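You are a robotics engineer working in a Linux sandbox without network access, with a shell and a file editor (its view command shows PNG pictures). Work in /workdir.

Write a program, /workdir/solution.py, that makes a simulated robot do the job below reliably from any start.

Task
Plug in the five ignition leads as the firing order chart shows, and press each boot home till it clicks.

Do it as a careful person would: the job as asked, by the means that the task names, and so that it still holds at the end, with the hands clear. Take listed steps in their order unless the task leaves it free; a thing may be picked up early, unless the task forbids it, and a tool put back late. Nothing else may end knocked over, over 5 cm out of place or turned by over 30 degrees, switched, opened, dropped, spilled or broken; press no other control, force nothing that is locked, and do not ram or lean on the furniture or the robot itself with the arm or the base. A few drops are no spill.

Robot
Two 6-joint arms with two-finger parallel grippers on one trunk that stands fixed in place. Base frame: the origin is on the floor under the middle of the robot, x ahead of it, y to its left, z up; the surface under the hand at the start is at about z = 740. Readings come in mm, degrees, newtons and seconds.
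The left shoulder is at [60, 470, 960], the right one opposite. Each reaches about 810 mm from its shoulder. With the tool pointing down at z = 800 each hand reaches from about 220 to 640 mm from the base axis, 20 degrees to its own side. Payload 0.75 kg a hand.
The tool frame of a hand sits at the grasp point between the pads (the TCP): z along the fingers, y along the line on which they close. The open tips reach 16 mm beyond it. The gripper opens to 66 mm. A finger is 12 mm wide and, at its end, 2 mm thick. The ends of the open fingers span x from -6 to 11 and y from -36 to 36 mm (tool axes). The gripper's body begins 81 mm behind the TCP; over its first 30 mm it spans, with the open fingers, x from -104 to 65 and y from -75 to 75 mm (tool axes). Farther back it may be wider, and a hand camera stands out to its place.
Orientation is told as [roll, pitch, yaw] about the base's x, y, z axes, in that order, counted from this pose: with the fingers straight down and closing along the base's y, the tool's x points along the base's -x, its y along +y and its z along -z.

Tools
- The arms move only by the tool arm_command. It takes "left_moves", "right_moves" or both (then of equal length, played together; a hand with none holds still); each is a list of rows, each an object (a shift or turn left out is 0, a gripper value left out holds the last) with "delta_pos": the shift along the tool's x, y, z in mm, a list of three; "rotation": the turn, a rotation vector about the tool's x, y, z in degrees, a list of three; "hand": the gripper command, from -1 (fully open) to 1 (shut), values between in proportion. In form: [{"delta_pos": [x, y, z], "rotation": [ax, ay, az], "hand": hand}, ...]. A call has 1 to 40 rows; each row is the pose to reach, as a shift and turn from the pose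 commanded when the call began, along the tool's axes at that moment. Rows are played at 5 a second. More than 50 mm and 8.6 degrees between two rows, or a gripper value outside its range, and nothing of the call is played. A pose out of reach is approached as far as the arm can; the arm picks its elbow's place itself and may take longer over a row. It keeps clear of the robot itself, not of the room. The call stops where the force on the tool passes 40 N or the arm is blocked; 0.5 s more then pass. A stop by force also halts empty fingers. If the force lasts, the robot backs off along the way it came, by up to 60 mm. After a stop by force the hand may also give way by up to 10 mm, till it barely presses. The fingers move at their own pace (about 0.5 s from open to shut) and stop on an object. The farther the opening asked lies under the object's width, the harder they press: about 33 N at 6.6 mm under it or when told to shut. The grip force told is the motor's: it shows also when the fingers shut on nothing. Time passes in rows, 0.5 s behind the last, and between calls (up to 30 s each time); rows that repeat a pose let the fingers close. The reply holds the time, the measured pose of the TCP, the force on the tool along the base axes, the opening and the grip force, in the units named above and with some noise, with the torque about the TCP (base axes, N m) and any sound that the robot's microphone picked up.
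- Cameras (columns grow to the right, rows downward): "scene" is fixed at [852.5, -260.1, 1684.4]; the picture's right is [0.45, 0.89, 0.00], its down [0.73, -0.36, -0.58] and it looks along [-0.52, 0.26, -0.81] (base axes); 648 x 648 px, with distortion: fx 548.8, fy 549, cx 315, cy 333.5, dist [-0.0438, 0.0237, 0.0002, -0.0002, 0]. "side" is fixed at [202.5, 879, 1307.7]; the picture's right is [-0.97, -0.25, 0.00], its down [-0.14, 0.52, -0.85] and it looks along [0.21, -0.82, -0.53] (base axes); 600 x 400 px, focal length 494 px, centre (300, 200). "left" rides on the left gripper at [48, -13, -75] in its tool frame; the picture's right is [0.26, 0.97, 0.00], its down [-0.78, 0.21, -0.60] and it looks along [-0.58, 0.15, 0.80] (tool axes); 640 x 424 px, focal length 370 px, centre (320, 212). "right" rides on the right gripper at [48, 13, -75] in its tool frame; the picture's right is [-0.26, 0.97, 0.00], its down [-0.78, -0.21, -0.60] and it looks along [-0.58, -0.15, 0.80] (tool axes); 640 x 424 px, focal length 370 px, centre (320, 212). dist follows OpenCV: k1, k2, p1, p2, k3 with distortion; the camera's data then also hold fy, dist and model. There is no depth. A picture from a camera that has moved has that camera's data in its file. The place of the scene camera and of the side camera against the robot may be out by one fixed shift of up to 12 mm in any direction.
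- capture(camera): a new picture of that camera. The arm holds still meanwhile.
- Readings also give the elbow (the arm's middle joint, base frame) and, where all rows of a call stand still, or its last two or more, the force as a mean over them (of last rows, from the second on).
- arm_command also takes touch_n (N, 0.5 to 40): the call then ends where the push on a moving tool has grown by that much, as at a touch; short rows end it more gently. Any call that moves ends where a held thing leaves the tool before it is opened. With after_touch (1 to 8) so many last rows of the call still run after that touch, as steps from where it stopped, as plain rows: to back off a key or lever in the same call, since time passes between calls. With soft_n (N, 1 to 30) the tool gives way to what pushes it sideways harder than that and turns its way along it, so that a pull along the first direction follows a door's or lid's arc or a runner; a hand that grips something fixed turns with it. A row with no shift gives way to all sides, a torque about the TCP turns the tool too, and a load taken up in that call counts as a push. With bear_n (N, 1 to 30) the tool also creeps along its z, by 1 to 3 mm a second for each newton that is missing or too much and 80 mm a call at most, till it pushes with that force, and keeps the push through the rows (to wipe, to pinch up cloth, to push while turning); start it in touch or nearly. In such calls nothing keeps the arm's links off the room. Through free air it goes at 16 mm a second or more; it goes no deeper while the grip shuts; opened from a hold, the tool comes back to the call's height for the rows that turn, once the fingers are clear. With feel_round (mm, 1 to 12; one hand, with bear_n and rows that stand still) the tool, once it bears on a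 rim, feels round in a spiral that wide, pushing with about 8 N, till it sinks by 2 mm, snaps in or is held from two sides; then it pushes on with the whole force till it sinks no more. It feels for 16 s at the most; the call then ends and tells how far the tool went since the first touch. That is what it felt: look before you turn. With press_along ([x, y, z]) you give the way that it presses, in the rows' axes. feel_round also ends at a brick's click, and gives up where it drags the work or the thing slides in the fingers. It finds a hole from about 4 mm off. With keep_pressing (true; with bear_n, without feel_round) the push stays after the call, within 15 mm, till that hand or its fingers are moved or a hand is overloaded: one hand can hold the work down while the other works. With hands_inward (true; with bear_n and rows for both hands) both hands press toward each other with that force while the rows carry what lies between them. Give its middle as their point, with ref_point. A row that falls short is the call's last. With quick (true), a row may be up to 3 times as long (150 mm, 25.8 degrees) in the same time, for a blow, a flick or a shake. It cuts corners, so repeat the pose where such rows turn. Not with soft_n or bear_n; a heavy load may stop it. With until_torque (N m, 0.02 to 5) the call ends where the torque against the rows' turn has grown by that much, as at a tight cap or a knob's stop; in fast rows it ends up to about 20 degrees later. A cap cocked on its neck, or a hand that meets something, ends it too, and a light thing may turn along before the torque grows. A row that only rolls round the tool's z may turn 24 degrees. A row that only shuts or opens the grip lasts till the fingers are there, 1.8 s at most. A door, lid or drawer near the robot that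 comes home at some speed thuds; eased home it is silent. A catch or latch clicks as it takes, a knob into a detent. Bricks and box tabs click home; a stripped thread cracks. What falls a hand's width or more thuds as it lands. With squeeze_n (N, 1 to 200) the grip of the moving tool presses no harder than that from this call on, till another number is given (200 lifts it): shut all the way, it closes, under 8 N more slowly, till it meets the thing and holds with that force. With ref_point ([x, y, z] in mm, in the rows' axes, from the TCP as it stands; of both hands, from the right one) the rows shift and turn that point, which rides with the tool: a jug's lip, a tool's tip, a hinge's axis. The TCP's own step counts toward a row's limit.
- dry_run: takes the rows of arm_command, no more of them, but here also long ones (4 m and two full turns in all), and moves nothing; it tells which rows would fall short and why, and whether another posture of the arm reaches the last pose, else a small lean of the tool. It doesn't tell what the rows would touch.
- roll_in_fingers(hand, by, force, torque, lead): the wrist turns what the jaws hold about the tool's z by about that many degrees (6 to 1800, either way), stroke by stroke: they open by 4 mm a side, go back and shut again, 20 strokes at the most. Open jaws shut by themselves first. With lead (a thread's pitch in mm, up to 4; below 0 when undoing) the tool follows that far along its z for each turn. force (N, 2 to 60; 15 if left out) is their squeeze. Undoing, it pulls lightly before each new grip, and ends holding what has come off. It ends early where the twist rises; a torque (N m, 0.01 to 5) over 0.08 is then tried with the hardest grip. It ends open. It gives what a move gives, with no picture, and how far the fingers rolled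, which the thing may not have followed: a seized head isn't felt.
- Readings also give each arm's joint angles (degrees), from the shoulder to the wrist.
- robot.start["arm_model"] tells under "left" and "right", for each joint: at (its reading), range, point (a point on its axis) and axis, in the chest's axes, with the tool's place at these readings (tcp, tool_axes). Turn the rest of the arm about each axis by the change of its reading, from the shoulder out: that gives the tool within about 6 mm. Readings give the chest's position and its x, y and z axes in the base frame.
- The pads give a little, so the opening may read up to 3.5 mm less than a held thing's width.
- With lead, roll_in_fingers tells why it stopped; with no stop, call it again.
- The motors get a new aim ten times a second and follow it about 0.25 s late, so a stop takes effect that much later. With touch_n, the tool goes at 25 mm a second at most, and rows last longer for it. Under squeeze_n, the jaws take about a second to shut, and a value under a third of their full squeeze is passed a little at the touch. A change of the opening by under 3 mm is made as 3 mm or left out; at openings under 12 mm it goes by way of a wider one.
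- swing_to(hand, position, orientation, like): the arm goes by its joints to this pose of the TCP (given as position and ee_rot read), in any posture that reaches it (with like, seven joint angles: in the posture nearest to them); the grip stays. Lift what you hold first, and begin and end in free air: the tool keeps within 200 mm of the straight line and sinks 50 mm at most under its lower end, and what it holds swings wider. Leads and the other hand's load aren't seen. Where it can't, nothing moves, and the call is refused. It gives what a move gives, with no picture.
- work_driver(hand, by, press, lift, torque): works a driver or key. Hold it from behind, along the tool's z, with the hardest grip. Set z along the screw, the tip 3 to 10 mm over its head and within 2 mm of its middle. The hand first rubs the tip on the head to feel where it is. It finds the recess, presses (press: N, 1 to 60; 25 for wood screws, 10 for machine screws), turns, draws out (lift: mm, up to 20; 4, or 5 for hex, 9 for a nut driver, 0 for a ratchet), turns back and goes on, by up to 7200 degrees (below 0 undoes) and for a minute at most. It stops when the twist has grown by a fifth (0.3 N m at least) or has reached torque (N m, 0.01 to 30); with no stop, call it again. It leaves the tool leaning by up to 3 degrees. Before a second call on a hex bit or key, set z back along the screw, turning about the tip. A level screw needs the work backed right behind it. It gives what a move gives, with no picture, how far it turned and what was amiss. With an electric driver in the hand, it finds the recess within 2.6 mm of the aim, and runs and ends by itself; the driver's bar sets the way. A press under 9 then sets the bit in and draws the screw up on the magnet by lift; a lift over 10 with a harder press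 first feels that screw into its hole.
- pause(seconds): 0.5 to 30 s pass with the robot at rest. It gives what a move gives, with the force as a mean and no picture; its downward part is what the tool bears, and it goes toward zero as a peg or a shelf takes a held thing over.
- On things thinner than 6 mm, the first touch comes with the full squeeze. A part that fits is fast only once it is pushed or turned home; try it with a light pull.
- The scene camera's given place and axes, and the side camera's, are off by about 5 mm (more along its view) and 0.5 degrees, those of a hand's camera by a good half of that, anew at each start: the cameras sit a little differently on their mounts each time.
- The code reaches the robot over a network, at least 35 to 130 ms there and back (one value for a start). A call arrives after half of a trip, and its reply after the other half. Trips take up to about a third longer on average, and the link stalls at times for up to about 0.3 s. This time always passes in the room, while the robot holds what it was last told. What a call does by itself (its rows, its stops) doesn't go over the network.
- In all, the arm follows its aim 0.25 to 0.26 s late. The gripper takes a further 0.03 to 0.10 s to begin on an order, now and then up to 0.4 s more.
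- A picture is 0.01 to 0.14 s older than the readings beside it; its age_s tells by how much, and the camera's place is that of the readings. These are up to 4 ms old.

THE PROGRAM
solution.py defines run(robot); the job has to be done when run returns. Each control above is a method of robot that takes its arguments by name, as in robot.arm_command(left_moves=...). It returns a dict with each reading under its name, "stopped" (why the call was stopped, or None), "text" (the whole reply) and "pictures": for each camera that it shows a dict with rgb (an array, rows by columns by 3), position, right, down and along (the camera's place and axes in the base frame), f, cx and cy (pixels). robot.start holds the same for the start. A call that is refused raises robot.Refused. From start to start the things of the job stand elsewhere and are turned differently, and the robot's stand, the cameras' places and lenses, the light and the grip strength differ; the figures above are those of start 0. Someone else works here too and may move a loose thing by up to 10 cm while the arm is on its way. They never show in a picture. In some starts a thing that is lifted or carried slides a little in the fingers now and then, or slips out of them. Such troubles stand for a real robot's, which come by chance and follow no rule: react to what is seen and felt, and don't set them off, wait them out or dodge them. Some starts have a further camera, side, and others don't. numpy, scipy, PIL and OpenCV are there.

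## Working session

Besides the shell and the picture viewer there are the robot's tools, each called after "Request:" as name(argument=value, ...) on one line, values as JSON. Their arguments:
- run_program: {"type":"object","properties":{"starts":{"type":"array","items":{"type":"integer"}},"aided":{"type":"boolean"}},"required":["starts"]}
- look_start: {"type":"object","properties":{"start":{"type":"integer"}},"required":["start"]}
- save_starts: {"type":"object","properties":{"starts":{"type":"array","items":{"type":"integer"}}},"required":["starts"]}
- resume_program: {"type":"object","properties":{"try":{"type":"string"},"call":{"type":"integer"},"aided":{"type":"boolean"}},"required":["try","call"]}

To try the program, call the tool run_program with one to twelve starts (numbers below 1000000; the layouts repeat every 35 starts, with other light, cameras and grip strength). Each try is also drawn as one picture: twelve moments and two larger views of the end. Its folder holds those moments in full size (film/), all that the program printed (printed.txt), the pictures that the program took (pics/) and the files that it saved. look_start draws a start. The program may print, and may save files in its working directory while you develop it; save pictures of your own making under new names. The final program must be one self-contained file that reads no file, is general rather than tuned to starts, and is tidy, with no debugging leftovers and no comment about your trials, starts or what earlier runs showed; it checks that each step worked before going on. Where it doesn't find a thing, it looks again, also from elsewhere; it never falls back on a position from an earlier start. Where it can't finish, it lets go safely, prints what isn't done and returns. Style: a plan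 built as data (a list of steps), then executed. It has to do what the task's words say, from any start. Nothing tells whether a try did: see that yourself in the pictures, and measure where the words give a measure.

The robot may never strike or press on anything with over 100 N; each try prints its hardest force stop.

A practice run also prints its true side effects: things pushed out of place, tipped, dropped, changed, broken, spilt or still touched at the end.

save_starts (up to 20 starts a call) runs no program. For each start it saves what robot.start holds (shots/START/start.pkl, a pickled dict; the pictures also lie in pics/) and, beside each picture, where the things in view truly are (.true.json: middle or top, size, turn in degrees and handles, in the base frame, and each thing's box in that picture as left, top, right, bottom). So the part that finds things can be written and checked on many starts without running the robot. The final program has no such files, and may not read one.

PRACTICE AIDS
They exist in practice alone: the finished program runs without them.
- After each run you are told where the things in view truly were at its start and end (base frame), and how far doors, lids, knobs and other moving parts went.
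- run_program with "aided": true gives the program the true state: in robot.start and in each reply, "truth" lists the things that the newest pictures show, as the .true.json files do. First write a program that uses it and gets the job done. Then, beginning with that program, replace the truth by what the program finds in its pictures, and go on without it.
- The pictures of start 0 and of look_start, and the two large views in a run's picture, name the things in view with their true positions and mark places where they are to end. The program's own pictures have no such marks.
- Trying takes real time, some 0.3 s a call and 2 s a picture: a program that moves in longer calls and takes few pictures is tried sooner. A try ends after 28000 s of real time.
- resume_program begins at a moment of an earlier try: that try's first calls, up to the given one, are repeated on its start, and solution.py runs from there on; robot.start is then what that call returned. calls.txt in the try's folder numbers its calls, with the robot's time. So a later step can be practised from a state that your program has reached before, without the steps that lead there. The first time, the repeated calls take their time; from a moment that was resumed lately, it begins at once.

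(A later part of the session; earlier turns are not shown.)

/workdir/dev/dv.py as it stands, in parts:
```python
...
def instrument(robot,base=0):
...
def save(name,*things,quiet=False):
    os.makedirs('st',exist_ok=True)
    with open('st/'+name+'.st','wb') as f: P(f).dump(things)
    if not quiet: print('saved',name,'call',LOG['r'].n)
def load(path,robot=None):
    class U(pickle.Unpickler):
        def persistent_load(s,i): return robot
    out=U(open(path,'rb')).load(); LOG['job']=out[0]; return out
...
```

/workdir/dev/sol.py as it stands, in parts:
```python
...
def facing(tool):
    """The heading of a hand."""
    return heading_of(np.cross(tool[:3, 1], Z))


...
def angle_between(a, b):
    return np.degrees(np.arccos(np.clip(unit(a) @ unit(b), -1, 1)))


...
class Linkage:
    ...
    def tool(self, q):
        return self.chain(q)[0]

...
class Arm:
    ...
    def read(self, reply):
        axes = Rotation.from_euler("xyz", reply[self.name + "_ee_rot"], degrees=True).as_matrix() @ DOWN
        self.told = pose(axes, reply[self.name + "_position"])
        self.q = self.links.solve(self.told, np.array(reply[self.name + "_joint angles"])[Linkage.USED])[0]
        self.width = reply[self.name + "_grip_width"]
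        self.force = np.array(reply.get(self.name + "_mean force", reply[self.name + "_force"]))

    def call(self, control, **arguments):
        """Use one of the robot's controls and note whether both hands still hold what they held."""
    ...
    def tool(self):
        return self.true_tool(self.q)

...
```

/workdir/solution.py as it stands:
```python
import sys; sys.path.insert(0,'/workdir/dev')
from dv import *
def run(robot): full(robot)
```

```bash
cd /workdir; grep -n "^==\|^order" runs/081_start136/log.txt | cut -c1-420 | head -70; ls runs/081_start136/st | tr '\n' ' '; sed -n 335,378p runs/080_start136/calls.txt | tr '\n' ';'; ls runs/080_start136/pics | grep -c scene; ls runs/080_start136/pics | head
```

```text
1:== the engine find_bearings call 0 t=0 cpu=0
2:== the left arm calibrate call 2 t=5 cpu=3
14:== the right arm calibrate call 19 t=37 cpu=6
28:== the chart find_chart call 39 t=72 cpu=8
30:== the order choose_order call 39 t=72 cpu=13
31:order [[('left', 'tower 3', -22.5, 55), ('right', 'well 3', 60.0, 49)], [('left', 'tower 4', -15.0, 60), ('right', 'well 4', 52.5, 49)], [('right', 'coil', 22.5, 60), ('left', 'centre tower', -22.5, 60)], [('right', 'tower 2', 37.5, 60), ('left', 'well 2', -82.5, 52)], [('right', 'tower 1', 15.0, 60), ('left', 'well 1', -75.0, 49)]]
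32:== the hands clear_hands call 39 t=72 cpu=27
33:== red lead 3 fetch call 39 t=72 cpu=27
41:== red lead 3 join call 48 t=104 cpu=27
61:== red lead 3 approach call 68 t=149 cpu=34
67:== red lead 3 plug call 72 t=163 cpu=38
83:== red lead 3 press_home call 97 t=198 cpu=38
84:== red lead 3 plug call 97 t=198 cpu=38
106:== red lead 3 press_home call 122 t=232 cpu=39
107:== red lead 4 fetch call 122 t=232 cpu=39
118:== red lead 4 join call 135 t=252 cpu=39
138:== red lead 4 approach call 155 t=297 cpu=45
144:== red lead 4 plug call 158 t=306 cpu=49
159:== red lead 4 press_home call 176 t=332 cpu=50
160:== red lead 4 plug call 176 t=332 cpu=50
178:== red lead 4 press_home call 196 t=360 cpu=50
179:== black lead fetch call 196 t=360 cpu=50
187:== black lead join call 207 t=378 cpu=50
207:== black lead approach call 231 t=427 cpu=57
213:== black lead plug call 234 t=436 cpu=59
229:== black lead press_home call 257 t=470 cpu=61
230:== black lead plug call 257 t=470 cpu=61
233:== the hands clear_hands call 261 t=475 cpu=61
234:== red lead 3 press_home call 261 t=475 cpu=61
235:== red lead 3 press_home call 261 t=475 cpu=61
236:== red lead 4 press_home call 261 t=475 cpu=61
237:== red lead 4 press_home call 261 t=475 cpu=61
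238:== black lead press_home call 261 t=475 cpu=61
239:== black lead approach call 261 t=475 cpu=61
243:== black lead plug call 263 t=477 cpu=62
259:== black lead press_home call 285 t=509 cpu=62
260:== red lead 2 fetch call 285 t=509 cpu=62
273:== red lead 2 join call 299 t=530 cpu=63
311:== red lead 2 approach call 328 t=602 cpu=78
317:== red lead 2 plug call 331 t=614 cpu=83
334:== red lead 2 press_home call 349 t=643 cpu=85
335:== red lead 2 plug call 349 t=643 cpu=85
356:== red lead 2 press_home call 371 t=672 cpu=86
357:== red lead 1 fetch call 371 t=672 cpu=86
400:== the hands clear_hands call 418 t=752 cpu=90
402:== red lead 3 press_home call 420 t=758 cpu=90
403:== red lead 3 press_home call 420 t=758 cpu=90
404:== red lead 4 press_home call 420 t=758 cpu=90
405:== red lead 4 press_home call 420 t=758 cpu=90
406:== black lead press_home call 420 t=758 cpu=90
407:== black lead press_home call 420 t=758 cpu=90
408:== red lead 2 press_home call 420 t=758 cpu=90
409:== red lead 2 press_home call 420 t=758 cpu=90
410:== red lead 1 fetch call 420 t=758 cpu=90
437:== red lead 1 join call 454 t=825 cpu=93
483:== red lead 1 approach call 483 t=904 cpu=112
490:== the hands clear_hands call 488 t=915 cpu=112
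491:== red lead 3 press_home call 488 t=915 cpu=112
492:== red lead 3 press_home call 488 t=915 cpu=112
493:== red lead 4 press_home call 488 t=915 cpu=112
494:== red lead 4 press_home call 488 t=915 cpu=112
495:== black lead press_home call 488 t=915 cpu=112
496:== black lead press_home call 488 t=915 cpu=112
497:== red lead 2 press_home call 488 t=915 cpu=112
498:== red lead 2 press_home call 488 t=915 cpu=112
499:== red lead 1 join call 488 t=915 cpu=112
519:== red lead 1 approach call 510 t=972 cpu=125
525:== red lead 1 plug call 513 t=983 cpu=128
541:== red lead 1 press_home call 535 t=1014 cpu=129
542:== red lead 1 plug call 535 t=1014 cpu=129
s122.st s135.st s155.st s158.st s176.st s19.st s196.st s2.st s207.st s231.st s234.st s257.st s261.st s263.st s285.st s299.st s328.st s331.st s349.st s371.st s39.st s418.st s420.st s454.st s48.st s483.st s488.st s510.st s513.st s535.st s565.st s68.st s72.st s97.st 335 578.9 s arm_command;336 578.9 s capture;337 580.6 s arm_command;338 580.6 s capture;339 582.0 s arm_command;340 583.4 s arm_command;341 585.1 s arm_command;342 587.3 s arm_command;343 590.3 s arm_command;344 593.5 s arm_command;345 598.6 s arm_command;346 600.1 s pause;347 604.8 s arm_command;348 604.8 s capture;349 610.1 s arm_command;350 612.1 s pause;351 616.3 s arm_command;352 616.4 s capture;353 622.2 s arm_command;354 622.2 s capture;355 625.9 s arm_command;356 626.0 s capture;357 631.4 s arm_command;358 631.4 s capture;359 638.8 s arm_command;360 638.8 s capture;361 649.1 s arm_command;362 649.1 s capture;363 650.8 s arm_command;364 652.1 s arm_command;365 653.7 s arm_command;366 655.0 s arm_command;367 656.4 s arm_command;368 657.7 s arm_command;369 657.8 s capture;370 659.2 s arm_command;371 660.5 s arm_command;372 660.6 s capture;373 662.0 s arm_command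;374 662.0 s capture;375 663.8 s arm_command;376 663.9 s capture;377 664.2 s capture;378 673.1 s arm_command;2
000_left.json
000_left.png
000_right.json
000_right.png
000_scene.json
000_scene.png
000_side.json
000_side.png
007_left.json
007_left.png
```

```bash
cd /workdir; cat src/b_shapes.py | sed -n 1,225p; grep -n "def trace_cable" -A45 src/c_view.py
```

```text
# -------------------------------------------------------------------- shapes

def circle(centre, axis, radius, spacing=2.5):
    """Points and tangents of a circle."""
    u = unit(np.cross(axis, [0.3, 0.5, 0.8]))
    v = np.cross(axis, u)
    t = np.linspace(0, 2 * np.pi, int(np.clip(6.3 * radius / spacing, 12, 60)), endpoint=False)[:, None]
    return centre + radius * (np.cos(t) * u + np.sin(t) * v), np.cos(t) * v - np.sin(t) * u


def segment(a, b, count):
    t = (np.arange(count)[:, None] + 0.5) / count
    return a + t * (b - a), np.tile(unit(b - a), (count, 1))


def joined(parts):
    return tuple(np.concatenate(column) for column in zip(*parts))


def rectangle(centre, u, v, count):
    corners = np.array(centre) + [u + v, v - u, -u - v, u - v]
    return joined(segment(corners[k - 1], corners[k], count) for k in range(4))


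class Cone(namedtuple("Cone", "origin axis r0 h0 r1 h1")):
    """A cut cone or cylinder, with radius r0 at height h0 along its axis and r1 at h1."""

    def flanks(self, eye, count):
        """Points and tangents of the two outline edges that are seen from eye."""
        height = (eye - self.origin) @ self.axis
        out = eye - self.origin - height * self.axis
        u = unit(out)
        v = np.cross(self.axis, u)
        cos = np.clip((self.r0 + self.taper * (height - self.h0)) / max(norm(out), 1e-6), -1, 1)
        ends = [[self.origin + h * self.axis + r * (cos * u + side * np.sqrt(1 - cos ** 2) * v)
                 for r, h in ((self.r0, self.h0), (self.r1, self.h1))] for side in (1, -1)]
        return joined([segment(*ends[0], count), segment(*ends[1][::-1], count)])

    @property
    def taper(self):
        return (self.r1 - self.r0) / (self.h1 - self.h0)

    def hides(self, points, ways):
        """Which of the rays that start at points run through this cone."""
        p = points - self.origin
        h, dh = p @ self.axis, ways @ self.axis
        dh = np.where(np.abs(dh) < 1e-6, 1e-6, dh)
        ta, tb = (self.h0 + 0.1 - h) / dh, (self.h1 - 0.1 - h) / dh
        first, last = np.maximum(np.minimum(ta, tb), 0.5), np.maximum(ta, tb)
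        r, dr = self.r0 - 0.25 + self.taper * (h - self.h0), self.taper * dh
        a = 1 - dh ** 2 - dr ** 2
        b = (p * ways).sum(1) - h * dh - r * dr
        c = (p * p).sum(1) - h ** 2 - r ** 2
        nearest = np.clip(-b / np.where(np.abs(a) < 1e-9, 1e-9, a), first, last)
        return (first < last) & (np.min([(a * t + 2 * b) * t + c for t in (first, last, nearest)], axis=0) < 0)

    def distance(self, points):
        p = points - self.origin
        h = p @ self.axis
        inside = np.clip(h, self.h0, self.h1)
        out = norm(p - h[:, None] * self.axis) - self.r0 - self.taper * (inside - self.h0)
        return np.hypot(np.maximum(out, 0), h - inside)


class Box(namedtuple("Box", "low high")):
    def hides(self, points, ways):
        ways = np.where(np.abs(ways) < 1e-6, 1e-6, ways)
        ta, tb = (np.add(self.low, 0.2) - points) / ways, (np.subtract(self.high, 0.2) - points) / ways
        return np.maximum(np.minimum(ta, tb).max(1), 0.5) < np.maximum(ta, tb).min(1)

    def distance(self, points):
        return norm(points - np.clip(points, self.low, self.high))


def turned(origin, axis, *profile):
    """The cones of a turned part, from its (radius, height) pairs."""
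    return [Cone(np.array(origin, float), axis, *a, *b) for a, b in zip(profile, profile[1:]) if b[1] > a[1]]


def hidden(points, eye, solids):
    ways = unit(eye - points)
    return np.any([solid.hides(points, ways) for solid in solids], axis=0)


# ---------------------------------------------------------------- the engine

WELLS = {n: np.array([109.6, 67.4 - 85 * (n - 1), 75]) for n in (1, 2, 3, 4)}
FIRING_ORDER = (1, 3, 4, 2)
# As on the chart, the towers follow the firing order clockwise from the yellow one.
TOWERS = {n: turn(-90 * k * Z) @ [-26.15, 26.15, 95.2] for k, n in enumerate(FIRING_ORDER)}
SOCKETS = {**{f"well {n}": place for n, place in WELLS.items()},
           **{f"tower {n}": place for n, place in TOWERS.items()},
           "centre tower": np.array([0, 0, 95.2]), "coil": np.array([0, -150.1, 115.2])}
PLATE, HEAD = Box((-63.9, -255.6, -5), (164.9, 134.4, 7.3)), Box((67.5, -235, 0), (151.5, 115, 75))


class Engine:
    """The engine's solids and the edges that show in pictures."""

    def __init__(self):
        coil = SOCKETS["coil"] * [1, 1, 0]
        self.outlined = (turned((0, 0, 0), Z, (49.9, 34.2), (49.9, 48.3), (51.9, 48.3), (49.2, 75))
                         + turned(coil, Z, (26.9, 7), (26.9, 84.1), (10.4, 96.4))
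                         + turned((-0.6, 0, 32.9), Y, (18.5, 69.6), (18.5, 82.5))
                         + turned((139.1, 0, 62.4), Y, (12.6, -222), (12.6, 102))
                         + turned((0, 102.3, 62.4), X, (12.6, 80), (12.6, 139))
                         + turned((0, -222.3, 62.4), X, (12.6, 80), (12.6, 139)))
        self.solids = (turned((0, 0, 0), Z, (25, 7), (25, 34.2))
                       + turned((79.9, 0, 62.4), Y, (12.6, -222), (12.6, 102))
                       + [Box((80, -222, 0), (139, 102, 75)), Box((67.5, -231, 0), (151.5, 111, 63)), PLATE])
        edges = [circle(Z * h, Z, r) for r, h in ((49.2, 75), (51.9, 48.3), (49.9, 34.2))]
        edges += [circle(coil + Z * h, Z, 26.9, 5) for h in (28.3, 48.2, 84.1)]
        edges += [circle(np.array([-0.6, y, 32.9]), Y, 18.5, 6) for y in (69.6, 82.5)]
        edges.append(rectangle((50.5, -60.6, 7.3), 114.4 * X, 195 * Y, 30))
        mouths = []
        for name, top in SOCKETS.items():
            if name.startswith("well"):
                mouths.append(circle(top, Z, 6.4))
                edges += [circle(top, Z, 16.3, 5), rectangle(top + [-11.8, -31, 0], 12.3 * X, 10.2 * Y, 4),
                          rectangle((67.3, top[1], 47.8), 11.1 * Z, 11.2 * Y, 4)]
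            else:
                r, foot = 10 if name == "tower 1" else 9.5, top[2] - (18.8 if name == "coil" else 20.2)
                mouths.append(circle(top, Z, 3.7))
                edges += [circle(top * [1, 1, 0] + Z * h, Z, r, 4) for h in (foot, top[2] - 2.3)]
                side, chamfer = turned(top * [1, 1, 0], Z, (r, foot), (r, top[2] - 2.3), (r - 2.3, top[2]))
                self.outlined.append(side)
                self.solids.append(chamfer)
        self.solids += self.outlined
        self.mouths, self.edges = joined(mouths), joined(edges)

    def outline(self, eye):
        """Points and tangents of the edges seen from eye, and which of them are dark inside."""
        flanks = [cone.flanks(eye, int(np.clip((cone.h1 - cone.h0) / 4.5, 3, 24))) for cone in self.outlined]
        points, tangents = joined([self.mouths, self.edges] + flanks)
        seen = ~hidden(points, eye, self.solids)
        return points[seen], tangents[seen], (np.arange(len(points)) < len(self.mouths[0]))[seen]

    @cached_property
    def distances(self):
        grid = np.moveaxis(np.mgrid[-120:220:4, -320:200:4, 0:184:4], 0, -1)
        return np.min([solid.distance(grid.reshape(-1, 3).astype(np.float32)) for solid in self.solids + [HEAD]],
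                      axis=0).reshape(grid.shape[:3])

    def distance(self, points):
        return ndimage.map_coordinates(self.distances, (points - [-120, -320, 0]).T / 4, order=1, mode="nearest")


ENGINE = Engine()

# The chart's frame sits in the middle of its board's lower edge, with z up the board and x into it.
CHART_HALF, CHART_HEIGHT = 210, 300
CHART_EDGES = joined([rectangle(CHART_HEIGHT / 2 * Z, CHART_HALF * Y, CHART_HEIGHT / 2 * Z, 16),
                      circle(np.array([0, 112, 96]), X, 52, 12), circle(np.array([0, -3, 96]), X, 21.5, 9)])


def chart_pose(x, y, yaw):
    return pose(turn(Z * yaw) @ turn(30 * Y), [x, y, 6.3])


# ----------------------------------------------------------------- the boots

class Boot(namedtuple("Boot", "radius body pin_radius pin colour pin_colour")):
    """A kind of boot. Its frame sits where the body meets the pin, with z toward the tip."""

    TAPER, NECK, CABLE = 10, 4.25, 3.1

    @property
    def tip(self):
        return Z * self.pin

    @property
    def tail(self):
        return -Z * (self.body + self.TAPER)

    @property
    def cones(self):
        chamfer = self.pin_radius / 3
        return turned((0, 0, 0), Z, (self.NECK, self.tail[2]), (self.radius, -self.body), (self.radius, 0),
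                      (self.pin_radius, 0), (self.pin_radius, self.pin - chamfer),
                      (self.pin_radius - chamfer, self.pin))

    def outline(self, eye):
        """Points and tangents of the edges seen from eye, all in the boot's frame."""
        cones, chamfer, rims = self.cones, self.cones[-1], []
        for r, h in ((self.NECK, self.tail[2]), (self.radius, 0), (chamfer.r0, chamfer.h0), (chamfer.r1, self.pin)):
            points, tangents = circle(Z * h, Z, r, 1.2)
            near, slant = (points - Z * h) @ eye > 0, unit(eye - Z * h)[2]
            # A rim seen edge-on counts once, and the chamfer shows only against the background.
            keep = near == (eye[2] < self.pin) if h == chamfer.h0 else near | (abs(slant) > 0.2)
            rims.append((points[keep], tangents[keep]))
        points, tangents = joined([cone.flanks(eye, int(cone.h1 - cone.h0)) for cone in cones] + rims)
        cable = Cone(self.tail, Z, self.CABLE, -20, self.CABLE, 0)
        seen = ~hidden(points, eye, cones + [cable])
        return points[seen], tangents[seen]


LONG = Boot(9.25, 22, 6.75, 40, "red", "black")
SHORT = Boot(8.25, 20, 3.6, 14, "red", "brass")
BLACK = Boot(8.25, 20, 3.6, 14, "black", "brass")


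def boot_pose(place, way, up=Z):
    """The frame of a boot that points this way, with its y upward."""
    across = unit(np.cross(up, way) + 1e-6 * unit(np.cross(X + 0.1 * Y, way)))
    return pose(np.c_[across, np.cross(unit(way), across), unit(way)], place)


def standing(place, heading=0):
    """The frame of a boot that points down, as taken by a hand with this heading."""
    return pose(turn(Z * heading) @ np.c_[-Y, -X, -Z], place)


def seated_solids(boot, socket):
    """A plugged boot and the stiff start of its cable."""
    return turned(SOCKETS[socket], Z, (boot.radius, 0), (boot.radius, boot.body), (boot.NECK, boot.body + boot.TAPER),
                  (2, boot.body + 25))


def cable_between(a, b, length):
    """Points along a stiff cable that leaves two boots, each given by its kind and its frame."""
    tails = np.array([apply(frame, boot.tail) for boot, frame in (a, b)])
    t = np.linspace(0, 1, 30)[:, None]
    curves = [(1 - t) ** 2 * ((1 + 2 * t) * tails[0] - 3 * t * reach * a[1][:3, 2])
              + t ** 2 * ((3 - 2 * t) * tails[1] - 3 * (1 - t) * reach * b[1][:3, 2]) for reach in range(20, 300, 20)]
    return min(curves, key=lambda curve: abs(norm(np.diff(curve, axis=0)).sum() - length))
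307:def trace_cable(sightings):
308-    """Points along the first stretch of a boot's cable, followed in the pictures that show the boot."""
309-    boot, frame = sightings[0].boot, crossed(sightings)
310-    bends = np.unique([size * np.array(way) for size in (0.13, 0.33) for way in product((-1, 0, 1), repeat=3)], axis=0)
311-    paths, totals = apply(frame, [[boot.tail + 8 * Z, boot.tail]]), np.zeros(1)
312-    for _ in range(26):
313-        before = unit(paths[:, -1] - paths[:, -2])[:, None]
314-        ways = unit(before + bends)
315-        points, likely = paths[:, -1:] + 8 * ways, 1
316-        for view in (sighting.view for sighting in sightings):
317-            across = 6.5 * unit(np.cross(ways, points - view.eye))
318-            left, middle, right = (view.sample(view.project(points + side * across), view.colours[boot.colour])
319-                                   for side in (-1, 0, 1))
320-            ridge = ramp(middle - (left + right) / 2, -0.1, 0.7)
321-            likely = likely * np.where(view.shows(view.project(points)), ridge, 0.4)
322-        totals = (totals[:, None] + likely - 2 * norm(ways - before) ** 2).ravel()
323-        # Of the paths that end alike, only the best is followed further.
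324-        order, points = np.argsort(-totals)[:4000], points.reshape(-1, 3)
325-        best = order[np.sort(np.unique(np.round(points[order] / 2), axis=0, return_index=True)[1])[:300]]
326-        paths, totals = np.concatenate([paths[best // len(bends)], points[best, None]], axis=1), totals[best]
327-    return paths[0, 1:]
328-
329-
330-def sight_boot(view, boot, guess, doubt, reach=3.0):
331-    """Fit a boot and score it by its colours and edges (0 to 1)."""
332-    fit = fit_boot(view, boot, guess, doubt, reach)
333-    colours = likeness(view, boot, fit.pose[None, :3, 3], fit.pose[None, :3, 2])[0]
334-    return Sighting(boot, fit.pose, colours * ramp(fit.share, 0.2, 0.8), view)
335-
336-
337-def spot_boots(view, boot, ways, allowed):
338-    """The boots that point one of these ways and lie at allowed places, best first."""
339-    guesses = []
340-    for colour, radius, height in ((boot.colour, boot.radius, -11), (boot.pin_colour, boot.pin_radius, boot.pin / 2)):
341-        for pixel, width in blobs(view, colour):
342-            ray = view.rays(pixel)
343-            points = view.on_level(pixel[None], boot.radius) if ways is LYING else view.eye + DEPTHS[:, None] * ray
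344-            size = width * ((points - view.eye) @ view.pose[:3, 2]) / view.focal[0] / radius
345-            smallest = 0.3 if colour == "brass" else 0.6
346-            points = points[(size > smallest) & (size < 1.6) & (norm(points - view.eye) < 750)]
347-            points = points[allowed(points)] if len(points) else points
348-            if len(points):
349-                shifts = (-8, -4, 0, 4, 8) if height > 10 else (-4, 0, 4)
350-                k, w, h = (index.ravel() for index in np.meshgrid(range(len(points)), range(len(ways)), shifts))
351-                places = points[k] - ways[w] * (height + h)[:, None]
352-                scores = likeness(view, boot, places, ways[w])
```

```bash
cd /workdir; cat > dev/exp_hook0.py <<'E'
import sys; sys.path.insert(0,'/workdir/dev')
from dv import *
def run(robot):
    robot=instrument(robot,375); job,=load('/workdir/runs/081_start136/st/s328.st',robot)
    for a in job.arms:
        a.read(robot.start); print(a.name,a.tool[:3,3],facing(a.tool),angle_between(a.tool[:3,2],-Z),a.boot and a.boot.pin,a.width,'\n',a.tool)
    for c in ('scene','side','left','right'):
        robot.capture(camera=c)
E
cp dev/exp_hook0.py solution.py
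```

```text
(no output)
```

Request:
resume_program(try="080_start136", call=375)

```text
start 136: the program ran to its end; ended at 664 s after 4 calls; force stops 0; side effects: spark lead a is still touched; spark lead b is still touched; picture: runs/082_start136/film.png
truly, at the start (base frame, mm): red ignition lead middle [411.0, 387.0, 744.0]; red short boot middle [289.0, 354.0, 748.0], turned 117.0 degrees; red long boot middle [302.0, 302.0, 749.0], turned 117.0 degrees; red ignition lead middle [524.0, 199.0, 744.0]; red short boot middle [397.0, 207.0, 748.0], turned 98.0 degrees; red long boot middle [393.0, 154.0, 749.0], turned 97.0 degrees; red ignition lead middle [495.0, -280.0, 744.0]; red short boot middle [365.0, -281.0, 748.0], turned 114.0 degrees; red long boot middle [374.0, -334.0, 749.0], turned 113.0 degrees; red ignition lead middle [546.0, -388.0, 744.0]; red short boot middle [422.0, -414.0, 748.0], turned 114.0 degrees; red long boot middle [432.0, -467.0, 749.0], turned 113.0 degrees; black ignition lead middle [283.0, 32.0, 744.0]; black short boot middle [277.0, 189.0, 748.0], turned 2.0 degrees; black short boot middle [289.0, -125.0, 748.0], turned -178.0 degrees
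truly, at the end (base frame, mm): red ignition lead middle [533.0, -99.0, 949.0]; red short boot middle [474.0, -16.0, 843.0], turned 7.0 degrees; red long boot middle [558.0, -178.0, 811.0], turned 35.0 degrees; red ignition lead middle [524.0, 199.0, 744.0]; red short boot middle [397.0, 207.0, 748.0], turned 98.0 degrees; red long boot middle [393.0, 154.0, 749.0], turned 97.0 degrees; red ignition lead middle [532.0, -41.0, 951.0]; red short boot middle [474.0, 36.0, 843.0], turned -3.0 degrees; red long boot middle [558.0, -93.0, 811.0], turned 82.0 degrees; red ignition lead middle [315.0, 22.0, 1080.0]; red short boot middle [244.0, -73.0, 1181.0], turned 87.0 degrees; red long boot middle [343.0, -7.0, 865.0], turned -163.0 degrees; black ignition lead middle [452.0, -62.0, 931.0]; black short boot middle [448.0, 10.0, 843.0], turned 0.0 degrees; black short boot middle [448.0, -140.0, 863.0], turned 63.0 degrees; firing order chart middle [742.0, -7.0, 873.0], turned -81.0 degrees
```

```bash
cd /workdir; cat runs/082_start136/log.txt; ls runs/082_start136/pics; python3 - <<'E'
from PIL import Image
import glob
fs=sorted(glob.glob('/workdir/runs/082_start136/pics/*.png'))
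sc=[f for f in fs if 'scene' in f][-1]; sd=[f for f in fs if 'side' in f][-1]; r=[f for f in fs if 'right' in f][-1]
im=Image.new('RGB',(1700,1200))
im.paste(Image.open(sc).convert('RGB').crop((100,0,500,450)).resize((800,900),Image.LANCZOS),(0,0))
im.paste(Image.open(sd).convert('RGB').resize((900,600),Image.LANCZOS),(800,0))
im.paste(Image.open(r).convert('RGB').resize((900,596),Image.LANCZOS),(800,600))
for k,n in enumerate(('405_left','407_left')): im.paste(Image.open(f'/workdir/runs/080_start136/pics/{n}.png').convert('RGB').resize((400,265)),(400*k,910))
im.save('/tmp/h0.png')
E
```

```text
left [-105.52   -4.93  146.69] -86.00580260636413 67.02777928703219 40 17.2 
 [[  -0.05    1.      0.06 -105.52]
 [   0.39    0.07   -0.92   -4.93]
 [  -0.92   -0.02   -0.39  146.69]
 [   0.      0.      0.      1.  ]]
right [-204.    -82.11  456.06] 55.35233579752977 14.961474270378359 14 14.4 
 [[  -0.55   -0.82    0.14 -204.  ]
 [  -0.79    0.57    0.21  -82.11]
 [  -0.26    0.     -0.97  456.06]
 [   0.      0.      0.      1.  ]]
422_scene.json
422_scene.png
423_side.json
423_side.png
424_left.json
424_left.png
425_right.json
425_right.png
```

View /tmp/h0.png

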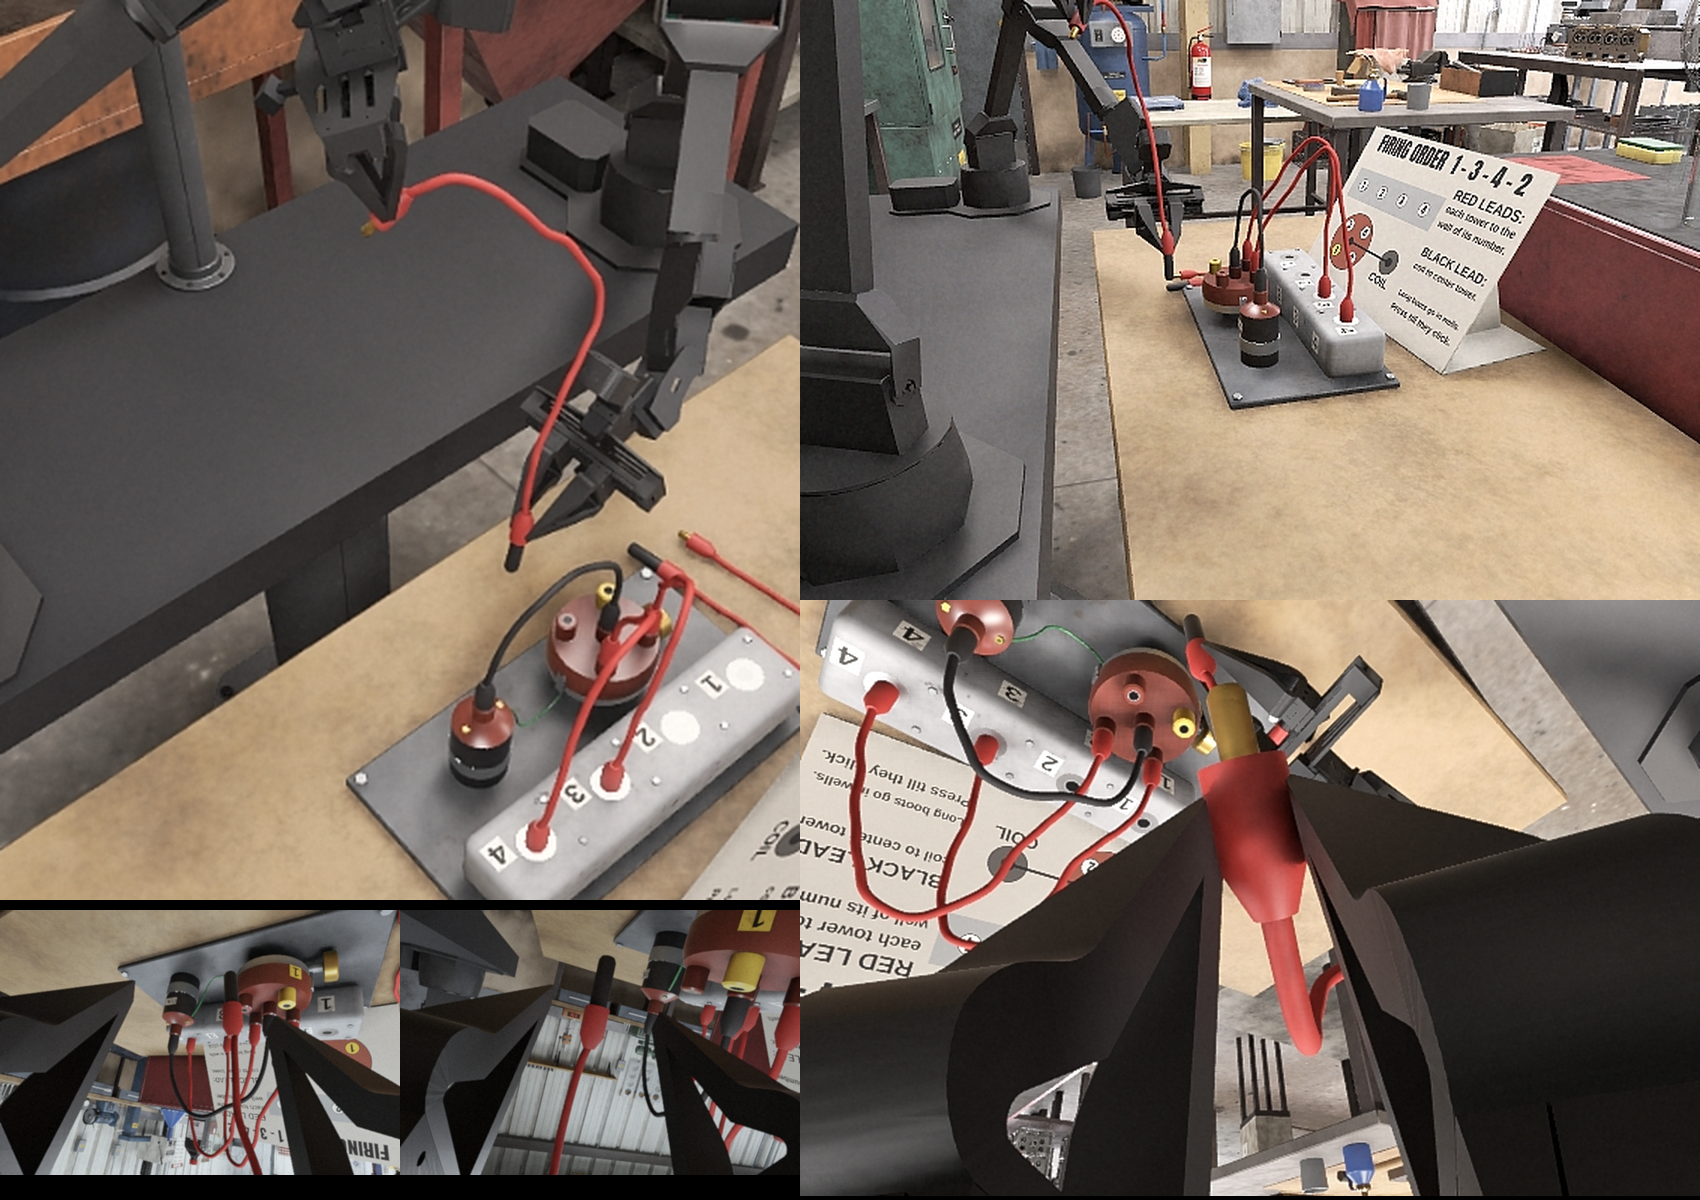

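```bash
cd /workdir; python3 - <<'E'
import glob,re
for f in sorted(glob.glob('runs/*/log.txt')):
    n=int(f.split('/')[1][:3])
    if n<40: continue
    L=open(f).read().split('\n'); step=None
    for k,l in enumerate(L):
        if l.startswith('=='): step=l
        if 'was stopped: stopped' in l:
            nxt=[x[3:45] for x in L[k:] if x.startswith('==') and 'press_home' not in x and 'clear_hands' not in x][:3]
            print(f.split('/')[1],step[3:42],'|',re.sub(r'.*was stopped: stopped','',l)[:60],'|',[re.sub(r' call.*','',x) for x in nxt])
E
grep -l "was stopped: stopped" runs/0[6-9]*/printed.txt
```

```text
047_start52 red lead 2 join call 283 t=542 cpu=11 |  in row 10 (left hand): the force on the tool passed its lim | []
050_start52 red lead 2 fetch call 223 t=390 cpu=0 |  in row 22 (left hand): the arm was blocked; the commanded p | ['red lead 2 fetch', 'red lead 2 join', 'red lead 2 join']
058_start72 red lead 2 approach call 361 t=656 cpu= |  in row 31 (left hand): the arm was blocked; the commanded p | ['red lead 2 approach', 'red lead 2 plug', 'red lead 2 plug']
064_start122 red lead 2 fetch call 229 t=418 cpu=54 |  in row 7 (left hand): the arm was blocked; the commanded po | ['red lead 2 fetch', 'red lead 2 fetch', 'red lead 2 join']
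066_start122 red lead 2 fetch call 229 t=418 cpu=0 |  in row 6 (left hand): the arm was blocked; the commanded po | []
068_start122 red lead 2 fetch call 222 t=410 cpu=53 |  in row 7 (left hand): the arm was blocked; the commanded po | ['red lead 2 fetch', 'red lead 2 fetch', 'red lead 2 join']
068_start198 red lead 1 fetch call 427 t=803 cpu=86 |  in row 6 (right hand): the arm was blocked; the commanded p | ['red lead 1 fetch', 'red lead 1 join', 'red lead 1 approach']
069_start122 red lead 2 fetch call 222 t=410 cpu=1 |  in row 3 (right hand): the force on the tool passed its lim | []
070_start198 red lead 1 fetch call 427 t=803 cpu=1 |  in row 6 (right hand): the arm was blocked; the commanded p | []
072_start198 red lead 1 fetch call 427 t=803 cpu=0 |  in row 3 (right hand): the arm was blocked; the commanded p | []
073_start338 red lead 1 fetch call 399 t=741 cpu=77 |  in row 3 (right hand): the arm was blocked; the commanded p | ['red lead 1 fetch', 'red lead 1 join', 'red lead 1 approach']
073_start367 red lead 1 join call 536 t=1062 cpu=107 |  in row 9 (left hand): the force on the tool passed its limi | ['red lead 1 fetch', 'red lead 1 join', 'red lead 1 join']
073_start367 red lead 1 join call 645 t=1368 cpu=274 |  in row 9 (left hand): the force on the tool passed its limi | ['red lead 1 fetch', 'red lead 1 join', 'red lead 1 join']
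073_start367 the hands let_go call 738 t=1627 cpu=38 |  in row 10 (left hand): the force on the tool passed its lim | []
073_start402 red lead 1 fetch call 435 t=792 cpu=85 |  in row 3 (left hand): the arm was blocked; the commanded po | ['red lead 1 fetch', 'red lead 1 join', 'red lead 1 join']
073_start402 red lead 1 join call 562 t=1081 cpu=104 |  in row 9 (left hand): the force on the tool passed its limi | ['red lead 1 fetch', 'red lead 1 join', 'red lead 1 join']
073_start402 red lead 1 join call 692 t=1462 cpu=229 |  in row 7 (left hand): the force on the tool passed its limi | ['red lead 1 fetch', 'red lead 1 fetch', 'red lead 1 fetch']
076_start437 red lead 1 join call 577 t=1146 cpu=102 |  in row 11 (left hand): the force on the tool passed its lim | ['red lead 1 fetch', 'red lead 1 join', 'red lead 1 join']
076_start437 red lead 1 join call 684 t=1443 cpu=253 |  in row 11 (left hand): the force on the tool passed its lim | ['red lead 1 fetch', 'red lead 1 fetch']
076_start443 red lead 1 fetch call 405 t=746 cpu=90 |  in row 3 (left hand): the force on the tool passed its limi | ['red lead 1 fetch', 'red lead 1 join', 'red lead 1 approach']
runs/063_start122/printed.txt
runs/079_start118/printed.txt
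runs/080_start136/printed.txt
```

```bash
cd /workdir; cat runs/079_start118/printed.txt | cut -c1-200; grep -n -B12 -A50 "the arm was blocked" runs/058_start72/log.txt | cut -c1-220 | head -120; ls runs/058_start72/st | tr '\n' ' '; ls runs | sed -n '/058/,$p' | cut -c1-3 | uniq -c | tr '\n' ' '
```

```text
red lead 2: the boot slipped out of the right hand
red lead 2: the boot has slid in the right hand
red lead 4: the left arm was stopped: stopped in row 3 (left hand): the held thing left the tool; the commanded pose is now the measured one
All five leads are plugged in.
293-hang offset [ 116.77 -41.31 -314.63]
294-route ['left'] 3 64 276.14
295-v65@355 refind [ 1.78 2.01 -0. 1.86 1.34 -0.07] [0.59, 0.47]
296-v66@357 refind [ 0.88 0.47 -0. 0.32 1.65 -0.23] [0.58, 0.23]
297-v67@360 refind [ 0.05 0.06 -0. 0.29 1.68 -0.55] [0.5]
298-width 17.5
299-== red lead 2 approach call 361 t=656 cpu=69
300-v68@362 hold right [-1.75 -0.03 0. -0.13 -0.25 -0.56] 0.59 [48, 27, 34, 24, 17, 24] 14.5
301-ways tower 2 [(37.5, 0, 0.86), (33.5, 0, 0.86), (29.5, 0, 0.86)] 61.75 6.77 -18.64
302-v69@363 hold left [-0.19 0.49 0. -0.25 1.79 -0.54] 0.57 [71, 32, 42, 36, 32, 36] 17.5
303-ways well 2 [(-82.5, 0, 0.28), (-86.5, 0, 0.28), (-90.5, 0, 0.05)] 53.19 10.74 -18.93
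304-route ['right', 'left'] 62 183 284.22
305:  [364 arm_command] {'stopped': 'stopped in row 31 (left hand): the arm was blocked; the commanded pose is now the measured one'}
306:red lead 2: the right arm was stopped: stopped in row 31 (left hand): the arm was blocked; the commanded pose is now the measured one
307-== the hands clear_hands call 364 t=666 cpu=72
308-== red lead 3 press_home call 364 t=666 cpu=72
309-== red lead 3 press_home call 364 t=666 cpu=72
310-== red lead 4 press_home call 364 t=666 cpu=72
311-== red lead 4 press_home call 364 t=666 cpu=72
312-== black lead press_home call 364 t=666 cpu=72
313-== black lead press_home call 364 t=666 cpu=72
314-== red lead 2 approach call 364 t=666 cpu=72
315-v70@365 hold left [-0.28 -0.29 -0. -0.05 0.09 0.26] 0.7 [86, 39, 85, 47, 45, 42] 17.5
316-ways well 2 [(-82.5, 0, 0.31), (-86.5, 0, 0.27), (-90.5, 0, 0.03)] 53.47 10.77 -19.17
317-v71@366 hold right [ 0.1 -0.01 -0. -0. 0. -0.07] 0.62 [52, 21, 35, 33, 20, 21] 14.5
318-ways tower 2 [(37.5, 0, 0.86), (33.5, 0, 0.86), (29.5, 0, 0.86)] 61.65 6.80 -18.59
319-route ['left', 'right'] 6 127 137.02
320-== red lead 2 plug call 369 t=674 cpu=76
321-v72@376 hold right [-0.78 0.68 -0. -0.26 -0.37 0.05] 0.62 [45, 36, 41, 50, 44, 51] 14.5
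322-engine [-0.2 0.01 -0.06 0.01 -0.84 -0. ] 86 0.33 [-0.15 -0.18 0.46]
323- push 1 [0.07 1.21 6.35] [ 1.19 -1.18 7.45]
324- push 5 [0.35 2.55 4.93] [2.49 2.61 9.53]
325- push 9 [0.16 0.8 2.11] [3.17 1.69 9.22]
326- push 9 [0.25 0.94 0.38] [ 3.14 2.7 10.96]
327- push 9 [ 0.44 0.87 -1.02] [ 2.52 1.55 11.37]
328- push 13 [ 0.78 0.73 -2.38] [ 3.12 1.38 11.57]
329- push 17 [ 0.22 0.71 -4.98] [ 1.51 0.29 17.33]
330- push 17 [ 0.22 0.82 -5.37] [ 1.55 0.95 18.35]
331- push 21 [ 0.37 0.77 -8.37] [ 2.67 1.98 19.74]
332- push 21 [ 0.61 0.73 -9.14] [ 0.75 -1.51 21.72]
333- push 25 [ 0.43 0.9 -9.74] [-0.76 -2.19 25.32]
334- push 29 [ 0.28 0.87 -10.35] [-0.71 -3.76 29.96]
335-  [395 arm_command] {'heard': 'snap'}
336- push 33 [ -0. 0.55 -14.82] [ 2.74 0.16 28.89]
337-pressed tower 2 [0. 0. 0.] [ -0. 0.55 -14.82] [ 0.33 0.43 -14.82] snap
338-route ['right'] 1 0 169.94
339-== red lead 2 press_home call 399 t=717 cpu=76
340-== red lead 2 plug call 399 t=717 cpu=76
341-v73@405 hold left [-0.52 0.32 -0. 0.11 0.69 -0.15] 0.78 [95, 51, 39, 48, 91, 45] 17.5
342-engine [-0.04 -0.08 0.19 -0.03 -0.76 0.84] 58 0.34 [-0.22 0.88 0.65]
343- push 1 [ 0.7 -0.07 -2.4 ] [-6.39 3.23 1.93]
344- push 1 [ 0.94 -0.18 -3.21] [-8.41 6.17 5.78]
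345- push 5 [ 0.61 -0.05 -3.63] [-1.22 1.18 6.11]
346- push 9 [ 0.18 0.68 -10.39] [ 3.83 -4.19 3.3 ]
347- push 9 [ 0.17 0.52 -13.61] [ 3.64 -3.49 4.51]
348- push 9 [ 0.13 0.54 -15.13] [-5.39 2.5 5.56]
349- push 9 [ 0.01 0.42 -15.64] [-9.13 4.96 7.39]
350- push 13 [ 0.04 0.54 -16.14] [-4.8 2.28 7.55]
351- push 17 [ 0.15 0.45 -21.48] [ 1.31 -2.28 7.46]
352- push 17 [ 0.46 0.25 -22.58] [-9.75 6.27 12.56]
353- push 21 [ 0.43 0.24 -23.9 ] [-6.44 4.55 16.12]
354- push 25 [ 0.23 -0.1 -34.46] [-5.11 1.74 16.9 ]
355-  [421 arm_command] {'heard': 'snap'}
356- push 25 [ 0.33 -0.06 -39.8 ] [-4.47 1.92 17.09]
s122.st s138.st s140.st s153.st s175.st s178.st s19.st s2.st s202.st s228.st s248.st s274.st s277.st s300.st s323.st s339.st s361.st s364.st s369.st s39.st s399.st s425.st s438.st s462.st s466.st s48.st s487.st s520.st s71.st s74.st s97.st      12 058       1 059      12 060       1 061      12 062      12 063      10 064       1 065       1 066       1 067      10 068       1 069       1 070       1 071       1 072       8 073       1 074       1 075       8 076       1 077       1 078      12 079      12 080       1 081       1 082 
```

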